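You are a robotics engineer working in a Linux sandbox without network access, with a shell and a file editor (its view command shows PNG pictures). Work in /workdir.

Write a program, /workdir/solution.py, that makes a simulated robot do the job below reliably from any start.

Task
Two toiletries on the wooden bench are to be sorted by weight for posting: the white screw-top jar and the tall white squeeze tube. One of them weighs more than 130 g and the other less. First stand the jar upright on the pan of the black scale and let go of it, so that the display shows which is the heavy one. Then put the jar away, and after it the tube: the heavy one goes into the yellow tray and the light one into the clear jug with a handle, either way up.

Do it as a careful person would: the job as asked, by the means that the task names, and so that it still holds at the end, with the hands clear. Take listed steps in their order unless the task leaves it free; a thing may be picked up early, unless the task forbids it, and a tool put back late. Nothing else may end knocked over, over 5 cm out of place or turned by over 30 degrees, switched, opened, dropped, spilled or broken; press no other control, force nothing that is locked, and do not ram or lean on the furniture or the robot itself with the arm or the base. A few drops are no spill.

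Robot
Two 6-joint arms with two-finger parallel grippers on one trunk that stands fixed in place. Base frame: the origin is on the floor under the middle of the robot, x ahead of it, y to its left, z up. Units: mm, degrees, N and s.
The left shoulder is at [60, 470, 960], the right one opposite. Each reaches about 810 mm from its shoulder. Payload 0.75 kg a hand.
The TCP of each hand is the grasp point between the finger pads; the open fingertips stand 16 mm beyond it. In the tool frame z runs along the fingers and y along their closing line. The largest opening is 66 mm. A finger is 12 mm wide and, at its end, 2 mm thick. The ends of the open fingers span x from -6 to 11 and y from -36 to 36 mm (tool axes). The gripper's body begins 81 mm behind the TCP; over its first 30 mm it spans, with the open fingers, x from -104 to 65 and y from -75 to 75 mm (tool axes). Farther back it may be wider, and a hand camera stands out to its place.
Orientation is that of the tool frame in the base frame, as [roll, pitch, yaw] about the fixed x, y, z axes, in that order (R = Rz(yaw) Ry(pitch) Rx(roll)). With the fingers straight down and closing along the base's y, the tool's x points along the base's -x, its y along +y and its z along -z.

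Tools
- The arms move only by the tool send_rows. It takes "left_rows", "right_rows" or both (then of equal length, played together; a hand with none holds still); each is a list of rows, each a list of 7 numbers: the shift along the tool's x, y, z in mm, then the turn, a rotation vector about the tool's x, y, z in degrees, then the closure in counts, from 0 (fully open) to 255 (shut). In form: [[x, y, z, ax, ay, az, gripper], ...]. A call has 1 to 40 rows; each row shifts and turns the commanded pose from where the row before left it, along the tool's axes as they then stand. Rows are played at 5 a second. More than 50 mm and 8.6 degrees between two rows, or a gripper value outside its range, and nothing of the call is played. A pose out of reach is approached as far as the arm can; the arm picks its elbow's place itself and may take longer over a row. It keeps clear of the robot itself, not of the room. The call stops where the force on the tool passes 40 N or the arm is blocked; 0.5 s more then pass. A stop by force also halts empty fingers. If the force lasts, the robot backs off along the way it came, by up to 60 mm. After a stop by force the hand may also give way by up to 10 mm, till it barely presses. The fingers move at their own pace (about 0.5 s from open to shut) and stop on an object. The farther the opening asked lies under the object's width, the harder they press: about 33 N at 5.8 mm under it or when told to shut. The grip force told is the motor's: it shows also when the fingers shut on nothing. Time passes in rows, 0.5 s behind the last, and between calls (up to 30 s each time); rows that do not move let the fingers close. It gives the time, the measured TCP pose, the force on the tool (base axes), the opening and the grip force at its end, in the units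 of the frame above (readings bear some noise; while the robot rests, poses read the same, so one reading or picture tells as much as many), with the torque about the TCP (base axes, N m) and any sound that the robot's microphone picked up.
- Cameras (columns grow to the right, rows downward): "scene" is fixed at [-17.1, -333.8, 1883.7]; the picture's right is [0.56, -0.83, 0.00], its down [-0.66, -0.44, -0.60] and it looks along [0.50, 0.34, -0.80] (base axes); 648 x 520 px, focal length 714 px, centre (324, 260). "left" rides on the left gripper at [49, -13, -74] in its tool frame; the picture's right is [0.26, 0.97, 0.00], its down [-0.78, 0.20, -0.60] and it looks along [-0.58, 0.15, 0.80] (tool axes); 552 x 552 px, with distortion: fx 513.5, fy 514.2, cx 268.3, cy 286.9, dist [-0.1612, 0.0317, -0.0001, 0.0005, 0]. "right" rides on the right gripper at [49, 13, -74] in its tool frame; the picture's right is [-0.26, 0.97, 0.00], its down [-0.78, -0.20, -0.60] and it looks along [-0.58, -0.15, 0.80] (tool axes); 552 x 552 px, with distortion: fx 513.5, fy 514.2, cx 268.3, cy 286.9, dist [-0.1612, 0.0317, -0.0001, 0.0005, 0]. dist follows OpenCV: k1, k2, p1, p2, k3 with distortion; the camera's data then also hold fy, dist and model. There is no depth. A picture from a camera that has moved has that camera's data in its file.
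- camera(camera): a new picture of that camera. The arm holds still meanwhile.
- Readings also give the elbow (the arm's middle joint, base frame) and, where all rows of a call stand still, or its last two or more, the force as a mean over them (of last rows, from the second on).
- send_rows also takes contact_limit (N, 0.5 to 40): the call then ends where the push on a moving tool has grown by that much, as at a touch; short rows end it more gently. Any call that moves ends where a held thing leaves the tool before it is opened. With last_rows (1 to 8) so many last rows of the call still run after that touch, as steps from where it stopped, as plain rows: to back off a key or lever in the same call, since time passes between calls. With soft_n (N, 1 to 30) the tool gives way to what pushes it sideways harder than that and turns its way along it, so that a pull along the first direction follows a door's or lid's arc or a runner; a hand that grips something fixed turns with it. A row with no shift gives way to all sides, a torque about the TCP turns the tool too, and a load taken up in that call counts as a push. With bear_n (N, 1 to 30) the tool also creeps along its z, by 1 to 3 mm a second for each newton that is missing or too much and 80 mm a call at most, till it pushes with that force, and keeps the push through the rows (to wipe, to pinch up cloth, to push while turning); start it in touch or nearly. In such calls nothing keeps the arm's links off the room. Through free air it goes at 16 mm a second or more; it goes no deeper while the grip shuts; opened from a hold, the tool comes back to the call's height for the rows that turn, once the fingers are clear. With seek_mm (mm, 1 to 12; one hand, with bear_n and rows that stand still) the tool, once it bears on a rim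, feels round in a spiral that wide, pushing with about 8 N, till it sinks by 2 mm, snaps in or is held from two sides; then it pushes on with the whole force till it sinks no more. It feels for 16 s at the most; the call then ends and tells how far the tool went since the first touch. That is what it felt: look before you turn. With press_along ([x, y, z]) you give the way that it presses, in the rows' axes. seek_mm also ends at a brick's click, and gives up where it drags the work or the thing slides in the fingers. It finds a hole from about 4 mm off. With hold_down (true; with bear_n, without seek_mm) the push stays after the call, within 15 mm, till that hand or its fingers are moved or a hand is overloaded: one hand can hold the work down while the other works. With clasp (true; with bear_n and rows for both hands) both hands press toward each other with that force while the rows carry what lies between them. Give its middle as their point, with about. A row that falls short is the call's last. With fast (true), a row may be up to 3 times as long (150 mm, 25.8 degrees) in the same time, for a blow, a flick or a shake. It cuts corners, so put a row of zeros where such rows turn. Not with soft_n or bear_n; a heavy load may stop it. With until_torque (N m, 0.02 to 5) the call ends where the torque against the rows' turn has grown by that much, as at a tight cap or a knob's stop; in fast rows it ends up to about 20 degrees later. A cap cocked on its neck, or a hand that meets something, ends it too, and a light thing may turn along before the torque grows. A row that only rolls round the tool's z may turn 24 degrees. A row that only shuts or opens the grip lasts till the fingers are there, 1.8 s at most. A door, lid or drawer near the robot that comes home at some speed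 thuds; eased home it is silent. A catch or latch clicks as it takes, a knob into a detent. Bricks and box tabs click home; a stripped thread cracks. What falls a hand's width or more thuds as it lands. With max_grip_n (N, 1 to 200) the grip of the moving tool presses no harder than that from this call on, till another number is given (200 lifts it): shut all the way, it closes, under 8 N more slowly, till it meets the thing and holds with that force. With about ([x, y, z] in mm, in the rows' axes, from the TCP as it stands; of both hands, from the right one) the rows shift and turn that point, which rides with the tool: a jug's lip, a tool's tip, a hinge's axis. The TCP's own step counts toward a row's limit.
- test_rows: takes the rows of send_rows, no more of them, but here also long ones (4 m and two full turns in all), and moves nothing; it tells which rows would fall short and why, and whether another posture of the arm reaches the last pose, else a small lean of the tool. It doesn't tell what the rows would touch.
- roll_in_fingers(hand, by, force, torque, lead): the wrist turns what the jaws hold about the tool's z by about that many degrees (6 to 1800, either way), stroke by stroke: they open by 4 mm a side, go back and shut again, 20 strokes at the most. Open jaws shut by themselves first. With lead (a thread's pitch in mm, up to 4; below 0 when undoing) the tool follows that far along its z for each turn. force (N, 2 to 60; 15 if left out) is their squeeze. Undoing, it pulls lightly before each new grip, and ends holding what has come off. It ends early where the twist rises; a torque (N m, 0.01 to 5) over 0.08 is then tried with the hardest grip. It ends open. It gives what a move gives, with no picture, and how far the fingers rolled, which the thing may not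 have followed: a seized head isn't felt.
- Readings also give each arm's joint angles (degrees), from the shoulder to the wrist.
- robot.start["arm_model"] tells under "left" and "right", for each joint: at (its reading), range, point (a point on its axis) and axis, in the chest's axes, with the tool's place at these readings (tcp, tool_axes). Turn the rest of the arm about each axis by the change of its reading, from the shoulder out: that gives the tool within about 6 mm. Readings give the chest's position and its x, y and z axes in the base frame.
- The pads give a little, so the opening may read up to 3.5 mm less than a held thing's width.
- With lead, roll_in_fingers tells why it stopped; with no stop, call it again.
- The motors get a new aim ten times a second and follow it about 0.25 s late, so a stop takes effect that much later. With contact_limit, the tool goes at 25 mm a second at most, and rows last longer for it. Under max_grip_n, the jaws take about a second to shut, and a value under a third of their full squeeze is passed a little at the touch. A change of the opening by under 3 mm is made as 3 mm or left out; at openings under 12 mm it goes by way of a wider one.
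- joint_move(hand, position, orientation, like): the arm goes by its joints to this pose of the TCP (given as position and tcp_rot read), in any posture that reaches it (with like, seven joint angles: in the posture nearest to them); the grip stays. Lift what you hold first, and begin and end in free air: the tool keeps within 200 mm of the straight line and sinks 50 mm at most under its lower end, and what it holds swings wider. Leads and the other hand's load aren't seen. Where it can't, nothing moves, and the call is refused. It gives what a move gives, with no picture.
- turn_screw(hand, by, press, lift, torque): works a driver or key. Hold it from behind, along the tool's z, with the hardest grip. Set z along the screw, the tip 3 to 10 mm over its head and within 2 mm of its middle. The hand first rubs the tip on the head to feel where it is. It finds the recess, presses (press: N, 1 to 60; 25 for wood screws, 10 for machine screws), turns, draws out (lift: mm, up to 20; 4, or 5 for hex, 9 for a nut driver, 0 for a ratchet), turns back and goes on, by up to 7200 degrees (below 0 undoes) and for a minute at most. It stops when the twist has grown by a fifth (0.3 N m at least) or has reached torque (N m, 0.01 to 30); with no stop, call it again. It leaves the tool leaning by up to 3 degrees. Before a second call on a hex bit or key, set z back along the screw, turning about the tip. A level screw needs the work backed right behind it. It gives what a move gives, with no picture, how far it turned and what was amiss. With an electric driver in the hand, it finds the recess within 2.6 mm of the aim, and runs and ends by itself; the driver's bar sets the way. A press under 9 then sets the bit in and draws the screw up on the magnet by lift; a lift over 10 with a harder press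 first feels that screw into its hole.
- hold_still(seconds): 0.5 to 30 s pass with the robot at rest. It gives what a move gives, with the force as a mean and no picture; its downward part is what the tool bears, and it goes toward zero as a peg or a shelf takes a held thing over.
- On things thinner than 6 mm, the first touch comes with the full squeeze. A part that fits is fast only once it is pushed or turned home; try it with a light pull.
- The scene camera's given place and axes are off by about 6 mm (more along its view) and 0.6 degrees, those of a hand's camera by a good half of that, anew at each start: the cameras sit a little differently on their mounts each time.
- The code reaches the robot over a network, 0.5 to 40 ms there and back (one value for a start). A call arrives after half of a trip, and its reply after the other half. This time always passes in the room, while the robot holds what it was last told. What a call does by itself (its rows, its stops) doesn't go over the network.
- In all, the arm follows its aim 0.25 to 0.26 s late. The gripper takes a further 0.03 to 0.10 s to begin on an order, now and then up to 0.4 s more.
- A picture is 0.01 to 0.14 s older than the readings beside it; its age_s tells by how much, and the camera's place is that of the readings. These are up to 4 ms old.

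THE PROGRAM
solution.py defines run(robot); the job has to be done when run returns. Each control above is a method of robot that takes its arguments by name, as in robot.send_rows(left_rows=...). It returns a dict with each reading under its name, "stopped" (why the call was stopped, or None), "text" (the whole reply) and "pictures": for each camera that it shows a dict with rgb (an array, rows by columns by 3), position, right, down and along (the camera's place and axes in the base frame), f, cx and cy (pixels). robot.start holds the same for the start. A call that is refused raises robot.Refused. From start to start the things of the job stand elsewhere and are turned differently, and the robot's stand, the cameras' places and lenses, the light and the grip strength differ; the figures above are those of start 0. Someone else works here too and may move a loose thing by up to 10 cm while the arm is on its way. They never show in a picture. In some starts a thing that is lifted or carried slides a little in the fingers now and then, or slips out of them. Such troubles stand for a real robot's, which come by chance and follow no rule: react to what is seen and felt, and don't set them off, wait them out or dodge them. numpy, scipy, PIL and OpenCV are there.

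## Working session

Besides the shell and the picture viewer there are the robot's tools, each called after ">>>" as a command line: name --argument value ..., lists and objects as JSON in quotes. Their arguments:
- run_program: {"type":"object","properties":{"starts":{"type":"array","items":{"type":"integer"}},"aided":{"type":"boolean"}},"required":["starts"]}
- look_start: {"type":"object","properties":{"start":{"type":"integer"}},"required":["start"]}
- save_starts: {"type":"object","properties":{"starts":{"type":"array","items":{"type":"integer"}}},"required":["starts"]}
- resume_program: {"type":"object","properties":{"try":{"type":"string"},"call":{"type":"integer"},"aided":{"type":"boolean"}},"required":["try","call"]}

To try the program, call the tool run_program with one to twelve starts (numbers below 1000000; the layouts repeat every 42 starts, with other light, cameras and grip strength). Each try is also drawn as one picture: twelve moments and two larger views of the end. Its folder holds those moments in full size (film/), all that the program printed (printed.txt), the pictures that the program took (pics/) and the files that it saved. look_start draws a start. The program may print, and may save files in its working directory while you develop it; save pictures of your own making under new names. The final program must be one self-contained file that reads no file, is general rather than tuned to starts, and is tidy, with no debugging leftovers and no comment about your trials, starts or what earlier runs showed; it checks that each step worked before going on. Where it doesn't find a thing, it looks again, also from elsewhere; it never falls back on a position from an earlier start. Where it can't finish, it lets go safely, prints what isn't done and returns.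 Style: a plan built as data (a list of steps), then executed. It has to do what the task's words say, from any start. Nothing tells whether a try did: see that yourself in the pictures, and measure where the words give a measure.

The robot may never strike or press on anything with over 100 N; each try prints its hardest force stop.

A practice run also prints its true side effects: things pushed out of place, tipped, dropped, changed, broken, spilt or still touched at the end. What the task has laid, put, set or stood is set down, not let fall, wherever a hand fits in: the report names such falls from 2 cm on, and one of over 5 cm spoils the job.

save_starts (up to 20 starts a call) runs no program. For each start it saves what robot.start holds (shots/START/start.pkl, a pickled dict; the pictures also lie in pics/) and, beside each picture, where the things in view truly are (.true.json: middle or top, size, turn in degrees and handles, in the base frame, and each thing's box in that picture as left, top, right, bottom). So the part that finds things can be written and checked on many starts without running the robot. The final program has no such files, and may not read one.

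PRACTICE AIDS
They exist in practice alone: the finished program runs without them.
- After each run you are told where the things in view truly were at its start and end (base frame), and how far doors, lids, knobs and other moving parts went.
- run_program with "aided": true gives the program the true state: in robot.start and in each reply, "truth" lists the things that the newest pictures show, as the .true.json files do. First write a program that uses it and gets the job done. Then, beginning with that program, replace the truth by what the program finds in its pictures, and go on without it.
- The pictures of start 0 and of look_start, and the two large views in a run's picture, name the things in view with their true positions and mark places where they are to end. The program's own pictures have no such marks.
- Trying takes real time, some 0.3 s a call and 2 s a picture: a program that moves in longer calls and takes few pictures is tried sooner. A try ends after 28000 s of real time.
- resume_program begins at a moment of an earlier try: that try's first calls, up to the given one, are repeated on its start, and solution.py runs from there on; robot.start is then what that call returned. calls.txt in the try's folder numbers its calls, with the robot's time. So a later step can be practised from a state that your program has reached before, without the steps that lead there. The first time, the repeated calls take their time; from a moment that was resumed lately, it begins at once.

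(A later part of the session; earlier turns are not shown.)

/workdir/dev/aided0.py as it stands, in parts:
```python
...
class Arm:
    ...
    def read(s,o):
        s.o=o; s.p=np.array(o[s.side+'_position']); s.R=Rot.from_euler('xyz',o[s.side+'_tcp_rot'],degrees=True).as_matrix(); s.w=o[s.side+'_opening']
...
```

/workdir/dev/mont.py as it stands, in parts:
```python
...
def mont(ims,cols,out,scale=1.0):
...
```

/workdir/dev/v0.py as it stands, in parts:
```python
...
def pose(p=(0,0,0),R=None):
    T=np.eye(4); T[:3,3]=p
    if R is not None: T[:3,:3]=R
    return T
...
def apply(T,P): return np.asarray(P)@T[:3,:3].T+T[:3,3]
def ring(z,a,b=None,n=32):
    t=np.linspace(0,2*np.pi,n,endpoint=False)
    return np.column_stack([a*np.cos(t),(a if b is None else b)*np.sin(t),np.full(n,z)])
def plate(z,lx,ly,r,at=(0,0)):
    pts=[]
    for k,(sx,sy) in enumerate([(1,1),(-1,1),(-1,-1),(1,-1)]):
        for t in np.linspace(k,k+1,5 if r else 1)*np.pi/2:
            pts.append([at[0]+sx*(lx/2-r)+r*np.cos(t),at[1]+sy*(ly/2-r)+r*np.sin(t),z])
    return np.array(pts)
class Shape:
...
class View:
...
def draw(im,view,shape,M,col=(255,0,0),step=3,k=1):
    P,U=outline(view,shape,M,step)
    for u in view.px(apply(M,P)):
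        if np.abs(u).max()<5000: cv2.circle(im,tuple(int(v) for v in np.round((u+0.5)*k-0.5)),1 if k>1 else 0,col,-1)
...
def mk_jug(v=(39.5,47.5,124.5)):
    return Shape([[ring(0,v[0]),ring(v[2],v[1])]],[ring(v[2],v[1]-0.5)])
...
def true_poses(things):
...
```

View /workdir/start0/pics/000_scene.png

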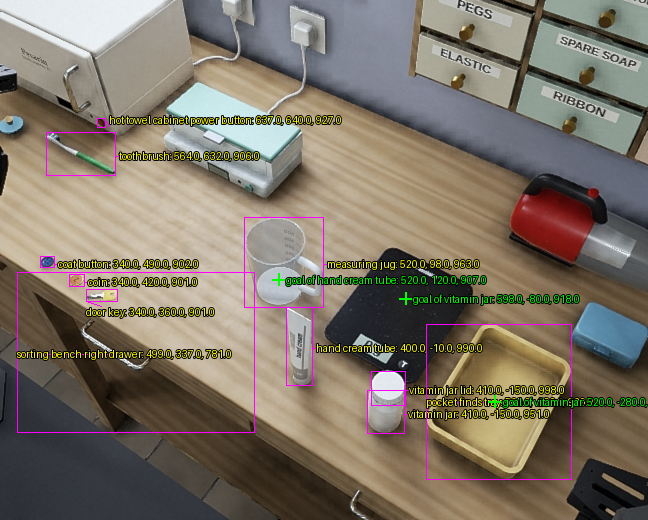

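```bash
cd /workdir; cat runs/005_start5/printed.txt | cut -c1-260 | head -60; python3 -c "
import json,glob
print(open(glob.glob('shots/0/pics/*scene*.true.json')[0]).read()[:3500])"; ls shots/0 shots/0/pics
```

```text
transfer vitamin jar right tilt 50
right t 3.0 cmd [ 365.9 -103.  1130. ] err [-0.9 -4.8 -5.4] F [-8.7, -10.4, -5.9] w 65.9 0.2 None []
right t 4.5 cmd [ 365.9 -103.  1025.9] err [0.8 0.6 3.5] F [1.6, 0.9, 7.3] w 65.9 0.0 None []
right t 5.5 cmd [387.9 -76.5 996.9] err [-2.9 -2.5 -4. ] F [-10.2, -11.7, -0.6] w 65.9 0.0 None []
right t 6.2 cmd [ 390.6  -74.2 1000.5] err [-2.1 -1.7 -3.3] F [-11.9, -11.5, -2.4] w 65.9 0.0 None []
right t 7.5 cmd [410. -50. 968.] err [-1.8 -3.5 -3.3] F [-9.3, -12.6, 0.7] w 65.9 0.1 None []
right t 8.2 cmd [411.6 -46.9 971. ] err [ 0.1 -3.  -2.7] F [-9.4, -13.9, -1.1] w 65.9 0.1 None []
    moved vitamin jar [410. -50. 951.] -> [410. -46. 951.] 0 95.0
    moved vitamin jar lid [410. -50. 998.] -> [410. -46. 998.] 0 95.0
right t 9.6 cmd [411.6 -46.9 971. ] err [ 0.2 -1.9 -2.5] F [-8.6, -8.9, 0.7] w 48.3 29.9 None []
    moved vitamin jar [410. -46. 951.] -> [403. -42. 952.] 0 97.0
    moved vitamin jar lid [410. -46. 998.] -> [403. -41. 999.] 0 97.0
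right t 10.7 cmd [ 411.6  -46.9 1001. ] err [  0.1  -1.9 -27.6] F [-2.4, -0.6, -11.4] w 48.3 30.3 None []
    moved vitamin jar [403. -42. 952.] -> [404. -43. 957.] 2 97.0
    moved vitamin jar lid [403. -41. 999.] -> [ 405.  -41. 1004.] 2 97.0
right t 11.7 cmd [ 410.  -50. 1026.] err [  0.8  -0.4 -29.2] F [-0.1, 0.6, -11.1] w 48.3 29.9 None []
right t 14.0 cmd [ 573.   20. 1026.] err [-1.7  0.7 -9. ] F [-24.2, -21.7, -9.3] w 48.3 30.3 None []
    moved vitamin jar [404. -43. 957.] -> [565.  27. 999.] 0 89.0
    moved vitamin jar lid [ 405.  -41. 1004.] -> [ 565.   27. 1046.] 0 89.0
off [-6.3  6.3 -1. ] tilt 0
right t 14.8 cmd [ 579.3   13.7 1027. ] err [-0.7  0.2 -9.4] F [-26.4, -24.4, -9.9] w 48.3 29.9 None []
right t 15.5 cmd [ 579.9   13.5 1035.5] err [-0.7  0.4 -9.1] F [-27.9, -24.6, -10.1] w 48.3 30.1 None []
right t 16.6 cmd [ 579.9   13.5 1005.5] err [  0.4   0.7 -13.5] F [10.9, 11.5, 5.1] w 48.3 30.1 None []
    moved vitamin jar [565.  27. 999.] -> [573.  20. 974.] 1 89.0
    moved vitamin jar lid [ 565.   27. 1046.] -> [ 573.   21. 1021.] 1 89.0
right t 17.4 cmd [ 579.9   13.5 1001.5] err [  0.9   0.8 -14.2] F [12.8, 12.4, 5.8] w 48.3 30.3 None []
right t 18.1 cmd [579.9  13.5 997.5] err [  1.8   1.6 -10.2] F [19.2, 18.8, 9.0] w 48.3 29.3 None []
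    moved vitamin jar [573.  20. 974.] -> [574.  21. 970.] 1 89.0
    moved vitamin jar lid [ 573.   21. 1021.] -> [ 574.   22. 1017.] 1 89.0
right t 19.4 cmd [579.9  13.5 997.5] err [  1.1   0.4 -14.2] F [-6.4, -6.1, -2.9] w 65.9 0.0 None []
    moved vitamin jar lid [ 574.   22. 1017.] -> [ 575.   21. 1016.] 0 89.0
right t 21.0 cmd [ 519.   -44.7 1088.2] err [  5.2   4.4 -24.4] F [17.9, 16.4, 2.9] w 65.9 0.0 None []
right t 24.1 cmd [ 300.2 -470.  1158.2] err [ 4.7  2.1 -6. ] F [2.7, 1.1, -6.8] w 65.9 0.0 None []
left t 25.9 cmd [ 380.  330. 1170.] err [-2.   1.6 -0.4] F [-12.4, 4.2, -12.4] w 65.9 0.1 None []
left t 28.2 cmd [ 458.  145. 1108.] err [ 0.8  2.2 -2.2] F [-19.7, 14.6, -12.8] w 65.9 0.1 None []
left t 31.1 cmd [ 300.5  469.7 1158.1] err [ 4.7 -1.9 -1.8] F [9.8, -0.6, 7.2] w 65.9 0.0 None []
transfer vitamin jar right tilt 50
right t 34.3 cmd [ 525.1  -26.6 1130. ] err [ 1.1 -3.9 -5.6] F [-17.5, -17.2, -9.7] w 65.9 0.0 None []
right t 35.6 cmd [ 525.1  -26.6 1043.9] err [  3.3   0.2 -13.7] F [12.1, 11.3, 3.5] w 65.9 0.0 None []
    moved measuring jug [520. 198. 963.] -> [440. 187. 963.] 0 89.0
right t 36.6 cmd [ 550.1   -2.8 1014.9] err [ 0.6 -1.9 -3.5] F [-19.5, -18.3, -5.0] w 65.9 0.1 None []
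right t 37.3 cmd [ 549.5   -1.1 1018.1] err [ 2.4 -2.6 -3.3] F [-19.4, -20.0, -6.3] w 65.9 0.1 None []
right t 38.6 cmd [575.  21. 986.] err [ 0.5 -1.  -4.7] F [-23.4, -21.0, -5.2] w 65.9 0.1 None []
right t 39.4 cmd [574.5  21.9 990.2] err [ 1.2 -1.5 -5.1] F [-23.4, -22.5, -4.7] w 65.9 0.0 None []
right t 40.7 cmd [574.5  21.9 990.2] err [ 1.4 -1.4 -5. ] F [-6.9, -6.9, 1.9] w 48.3 30.1 None []
    moved vitamin jar [574.  21. 969.] -> [568.  26. 969.] 0 93.0
    moved vitamin jar lid [ 574.   21. 1016.] -> [ 568.   26. 1016.] 0 93.0
right t 41.8 cmd [ 574.5   21.9 1020.2] err [ 1.5 -1.5 -8.7] F [-25.7, -24.3, -8.9] w 48.3 30.5 None []
    moved vitamin jar [568.  26. 969.] -> [569.  26. 996.] 0 92.0
    moved vitamin jar lid [ 568.   26. 1016.] -> [ 569.   26. 1043.] 0 92.0
right t 42.6 cmd [ 575.   21. 1036.] err [ 0.8  0.2 -8.3] F [-25.4, -24.4, -9.9] w 48.3 30.0 None []
right t 43.6 cmd [ 510. -180. 1022.] err [ 61.3 183.5 -30.3] F [-21.3, -19.0, -7.9] w 48.3 28.9 stopped in row 3 (right hand): the force on the tool passed its limit at 40 N (the readings are from after the stop); the commanded pose is now the measured one ['s
    moved vitamin jar [569.  26. 996.] -> [564.   9. 976.] 2 92.0
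    moved vitamin jar lid [ 569.   26. 1043.] -> [ 564.   10. 1023.] 2 92.0
FAIL lost
{"time_s": 0.0, "things": [{"name": "vitamin jar", "centre": [410.0, -150.0, 951.0], "size": [50.0, 50.0, 103.0], "yaw": 90.0, "tilt": 0, "foot_top_z": [900.0, 1003.0], "box": [367, 390, 404, 433]}, {"name": "dosing scale pan", "top": [598.0, -80.0, 918.0], "size": [146.0, 140.0], "yaw": -90.0}, {"name": "pocket finds tray inside", "top": [520.0, -280.0, 904.0], "size": [176.0, 116.0], "yaw": -180.0}, {"name": "hand cream tube", "centre": [400.0, -10.0, 990.0], "size": [43.0, 31.0, 180.0], "yaw": 90.0, "tilt": 0, "foot_top_z": [900.0, 1080.0], "box": [286, 307, 312, 385]}, {"name": "measuring jug", "centre": [520.0, 98.0, 963.0], "size": [139.0, 96.0, 125.0], "yaw": 90.0, "tilt": 0, "foot_top_z": [900.0, 1025.0], "box": [244, 217, 323, 307]}, {"name": "coat button", "centre": [340.0, 490.0, 902.0], "size": [24.0, 23.0, 4.0], "yaw": 90.0, "tilt": 0, "foot_top_z": [900.0, 904.0], "box": [40, 256, 54, 267]}, {"name": "coin", "centre": [340.0, 420.0, 901.0], "size": [24.0, 24.0, 2.0], "yaw": 90.0, "tilt": 0, "foot_top_z": [900.0, 902.0], "box": [69, 274, 84, 286]}, {"name": "door key", "centre": [340.0, 360.0, 901.0], "size": [50.0, 23.0, 2.0], "yaw": 130.0, "tilt": 0, "foot_top_z": [900.0, 902.0], "box": [86, 289, 117, 301]}, {"name": "vitamin jar lid", "centre": [410.0, -150.0, 998.0], "size": [45.0, 45.0, 16.0], "yaw": 90.0, "tilt": 0, "foot_top_z": [990.0, 1006.0], "box": [371, 371, 405, 405]}, {"name": "pocket finds tray", "centre": [520.0, -280.0, 920.0], "size": [200.0, 140.0, 40.0], "yaw": -180.0, "tilt": 0, "foot_top_z": [900.0, 940.0], "box": [426, 324, 571, 479]}, {"name": "toothbrush", "centre": [564.0, 632.0, 906.0], "size": [12.0, 17.0, 184.0], "yaw": -158.0, "tilt": 90, "foot_top_z":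 [900.0, 912.0], "box": [46, 132, 115, 175]}, {"name": "hot towel cabinet power button", "centre": [637.0, 640.0, 927.0], "handles": [[634.0, 640.0, 927.0]], "moves": "slides", "axis": [1.0, 0.0, 0.0], "now": -0.0, "shut_open": [0.0, 3.0], "box": [97, 118, 105, 127]}, {"name": "sorting bench right drawer", "centre": [499.0, 337.0, 781.0], "handles": [[298.0, 338.0, 799.0]], "moves": "slides", "axis": [-1.0, 0.0, 0.0], "now": 0.0, "shut_open": [0.0, 336.0], "box": [17, 272, 254, 432]}]}
shots/0:
pics
start.pkl

shots/0/pics:
000_left.json
000_left.png
000_left.true.json
000_right.json
000_right.png
000_right.true.json
000_scene.json
000_scene.png
000_scene.true.json
```

```bash
cd /workdir; cat > dev/d1.py <<'E'
import pickle,numpy as np,cv2,sys
sys.path.insert(0,'dev'); from mont import mont
D=pickle.load(open('dev/disp.pkl','rb'))
print(type(D),len(D),type(D[0]),getattr(D[0],'shape',None),D[0].dtype)
mont([np.asarray(d).astype(np.uint8) for d in D[12:30]],4,'dev/m1.png')
E
python3 dev/d1.py; python3 - <<'E'
import json,collections
c=collections.Counter()
for i in range(42):
    t=json.load(open(f'/workdir/shots/{i}/pics/000_scene.true.json'))['things']
    d={x['name']:x for x in t}
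    if 'pocket finds tray' in d:
        p=d['pocket finds tray']['centre']; c[(p[0]-520,p[1]+180)]+=1
    else: c['none']+=1
print(c)
E
```

```text
<class 'list'> 34 <class 'numpy.ndarray'> (112, 256, 3) uint8
Counter({(0.0, 0.0): 25, 'none': 9, (0.0, -50.0): 5, (0.0, -100.0): 2, (50.0, -50.0): 1})
```

View /workdir/dev/m1.png

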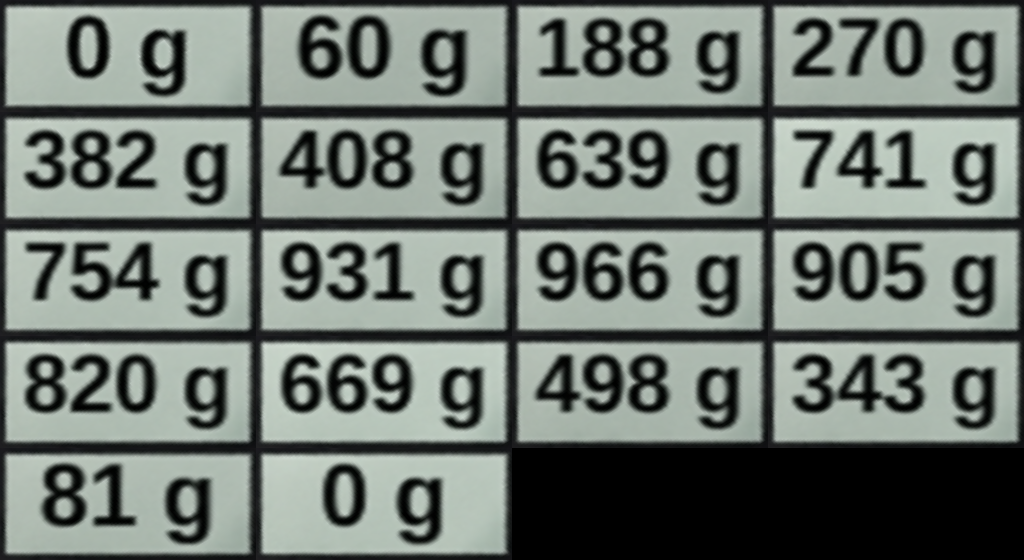

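```bash
cd /workdir; cat > dev/d2.py <<'E'
import pickle,numpy as np,cv2,collections
D=pickle.load(open('dev/disp.pkl','rb'))
lab=[188,270,382,408,639,741,754,931,966,905,820,669,498,343]
G=collections.defaultdict(list)
for d,l in zip(D[14:],lab):
    g=d.astype(np.float32).mean(2); bg=np.percentile(g[12:100,10:246],80); ink=np.clip((bg-g)/(bg*0.88),0,1)
    for ch,x0 in [*zip(str(l),22.6+45.1*np.arange(3)),('g',182.5)]:
        M=np.array([[45.1/44,0,x0],[0,1,18.5]])
        G[ch].append(cv2.resize(cv2.warpAffine(ink,M,(44,76),flags=cv2.WARP_INVERSE_MAP|cv2.INTER_LINEAR),(11,19),interpolation=cv2.INTER_AREA))
rows=[]
for blk in ('012345','6789g'):
    for r in range(19):
        rows.append(' '.join(''.join('.+#'[int(np.digitize(v,[0.27,0.68]))] for v in np.mean(G[c],0)[r]) for c in blk))
    rows.append('')
print('\n'.join(rows))
open('dev/font.txt','w').write('\n'.join(rows))
for k in (12,13,28):
    g=D[k].astype(np.float32).mean(2)[10:102,10:246]; m=g<90; ys,xs=np.nonzero(m); print(k,xs.min()+10,xs.max()+10,ys.min()+10,ys.max()+10)
for k in (15,18):
    g=D[k].astype(np.float32).mean(2)[10:102,10:246]; m=g<90; ys,xs=np.nonzero(m); print(k,xs.min()+10,xs.max()+10,ys.min()+10,ys.max()+10)
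E
python3 dev/d2.py
cat > dev/l1.py <<'E'
import pickle,glob,numpy as np,sys
sys.path.insert(0,'dev'); from kin import *
np.set_printoptions(precision=2,suppress=True,linewidth=200)
rows=[]
for f in sorted(glob.glob('runs/005*/log.pkl')):
    LOG,MOV=pickle.load(open(f,'rb')); last={}
    for side,p,R,q,pm,Rm,held,st in MOV:
        qc=ik(side,p,R); qm=ik(side,pm,Rm)
        if side in last and not st:
            d=qm-last[side]; a,e=np.radians(qm[1:3]); sh=np.array([60,470 if side=='left' else -470,960.])
            r=np.hypot(*(pm-sh)[:2]); re=r-L1*np.sin(a)
            rows.append((f[9:15],side,held,r,re,L1*np.sin(a),d,qm-qc))
        last[side]=qm
for j in (0,1,2,4):
  for s in (1,-1):
    X=[(r[3],r[4],r[2],r[7][j],r[0]+r[1]) for r in rows if s*r[6][j]>2.5]
    A=np.array([[1,(x[0] if j<2 else x[1])/500,x[2]*(x[0] if j<2 else x[1])/500] for x in X]); y=np.array([x[3] for x in X])
    c=np.linalg.lstsq(A,y,rcond=None)[0]; print(j,s,len(y),c,'res',np.std(y-A@c).round(2),'range',y.min().round(2),y.max().round(2))
E
python3 dev/l1.py
```

```text
...+###++.. ....+##+... ...+####+.. ...+###++.. ......+##+. ..#######+.
..+######+. ..+####+... ..#######+. .+#######+. .....+###+. .+########.
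.+###++##+. .+#####+... .+##+++###. .###+++###. ....+####+. .+##+......
.+##+..+##. .+#++##+... .+##...+##+ .##+...###. ....#####+. .+##+......
.###...+##+ ....+##+... .......+##+ .......+##. ...+##+##+. .+##+......
.###...+##+ ....+##+... ......+###. ......+##+. ..+##++##+. .+######+..
.###...+##+ ....+##+... ......###+. ....+###+.. ..##+.+##+. .+########.
.###...+##+ ....+##+... ....+###+.. ....####+.. .+##..+##+. .+##+++###+
.###...+##+ ....+##+... ...+###+... .....++###. +##+..+##+. .......+##+
.###...+##+ ....+##+... ..+###+.... .......+##+ +###++####+ .......+###
.###...+##+ ....+##+... ..###+..... ++++...+##+ +########## .+++...+###
.+##+..###. ....+##+... .+##+...... +###+..+##+ .++++++##++ .###+..+##+
..#######+. .++#######+ +#########+ .+########. ......+##+. .+########.
..+#####+.. .+######### +#########+ ..#######+. ......+##+. ..+######+.
....++++... ..+++++++++ .+++++++++. ...+++++... .......++.. ...+++++...
........... ........... ........... ........... ........... ...........
........... ........... ........... ........... ........... ...........
........... ........... ........... ........... ........... ...........
........... ........... ........... ........... ........... ...........

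...+####+.. .+########+ ...+####+.. ...+###+... ...........
..+######+. .#########+ .+#######+. .+#######+. ...........
.+###++###. .++++++###+ .+##+.+###+ .+##+++##+. ...........
.+##+..+++. .......##+. .###...+##+ .###...+##. ...++++.+++
.###....... ......+##.. .###+..+##+ +##+...+##+ .+########+
.##+++#++.. .....+##+.. .+##+++###. +##+...+##+ .+###++###+
+########+. .....###... ..+######.. .###+..###+ +###...+##+
+####++###+ ....+##+... ..+######+. .+########+ +##+...+##+
+###...+##+ ....###.... .+##+..+##+ ..+#######+ +##+...+##+
+###...+##+ ...+##+.... +###...+##+ ...+++.+##+ +##+...+##+
.###...+##+ ...+##+.... +##+...+##+ .......+##+ +##+...+##+
.+##+..+##+ ...###+.... .###...+##+ .+##+.+###. +###+..###+
.+########. ...###..... .+###++###+ .+#######+. .+########+
..+######+. ..+###..... ..+######+. ..+#####+.. ..+####+##+
....++++... ...+++..... ...+++++... ...++++.... ...+++.+##+
........... ........... ........... ........... .+++...+##+
........... ........... ........... ........... .+##+++###+
........... ........... ........... ........... ..#######+.
........... ........... ........... ........... ...++++++..

12 68 184 16 95
13 43 209 16 95
28 42 209 16 95
15 25 225 19 92
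18 26 225 19 92
0 1 16 [-0.23  0.08 -0.28] res 0.19 range -0.71 0.23
0 -1 30 [ 0.81 -0.82  0.35] res 0.21 range -0.21 0.95
1 1 60 [-1.33  1.02  0.27] res 0.33 range -0.95 1.85
1 -1 41 [-0.25  2.13 -0.32] res 0.56 range -0.51 2.69
2 1 64 [ 0.55 -1.21 -0.16] res 0.5 range -3.37 0.66
2 -1 76 [ 1.63 -1.17 -0.17] res 0.66 range -2.47 2.43
4 1 55 [-0.89  0.87  0.31] res 0.4 range -0.84 1.72
4 -1 65 [-2.1   3.2  -0.02] res 0.3 range -1.27 1.28
```

```bash
cd /workdir; cat > dev/j1.py <<'E'
import pickle,glob,numpy as np,sys,json
sys.path.insert(0,'dev'); from v0 import *; from mont import mont
ims=[]
hs=Shape([[ring(0,39.5),ring(124.5,47.3)],[plate(22,30,16,0,(57,0)),plate(45,46,16,0,(66,0)),plate(88,46,16,0,(68,0)),plate(106,30,16,0,(60,0))]],[ring(124.5,47)])
for i in range(60):
    s=pickle.load(open(f'shots/{i}/start.pkl','rb')); T=true_poses(json.load(open(f'shots/{i}/pics/000_scene.true.json'))['things'])
    if 'jug' not in T: continue
    v=View(s['pictures']['scene']); M0=inv(v.T)@T['jug']
    if np.linalg.norm(M0[:3,3])>1150: continue
    M=lambda x: inv(v.T)@pose([x[0],x[1],0])@T['jug']
    x=fit([(v,mk_jug(),M,v.valid)],[10,10],reaches=(10,8,6,4,3,2))
    c=v.px(apply(M(x),[[15,0,60]]))[0].astype(int)
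    im=cv2.resize(v.rgb,None,fx=3,fy=3,interpolation=cv2.INTER_CUBIC); draw(im,v,hs,M(x),step=6,k=3)
    if c.min()>55: ims.append(im[3*c[1]-160:3*c[1]+160,3*c[0]-160:3*c[0]+160])
mont(ims[:12],4,'dev/m1.png')
E
python3 dev/j1.py
```

```text
(no output)
```

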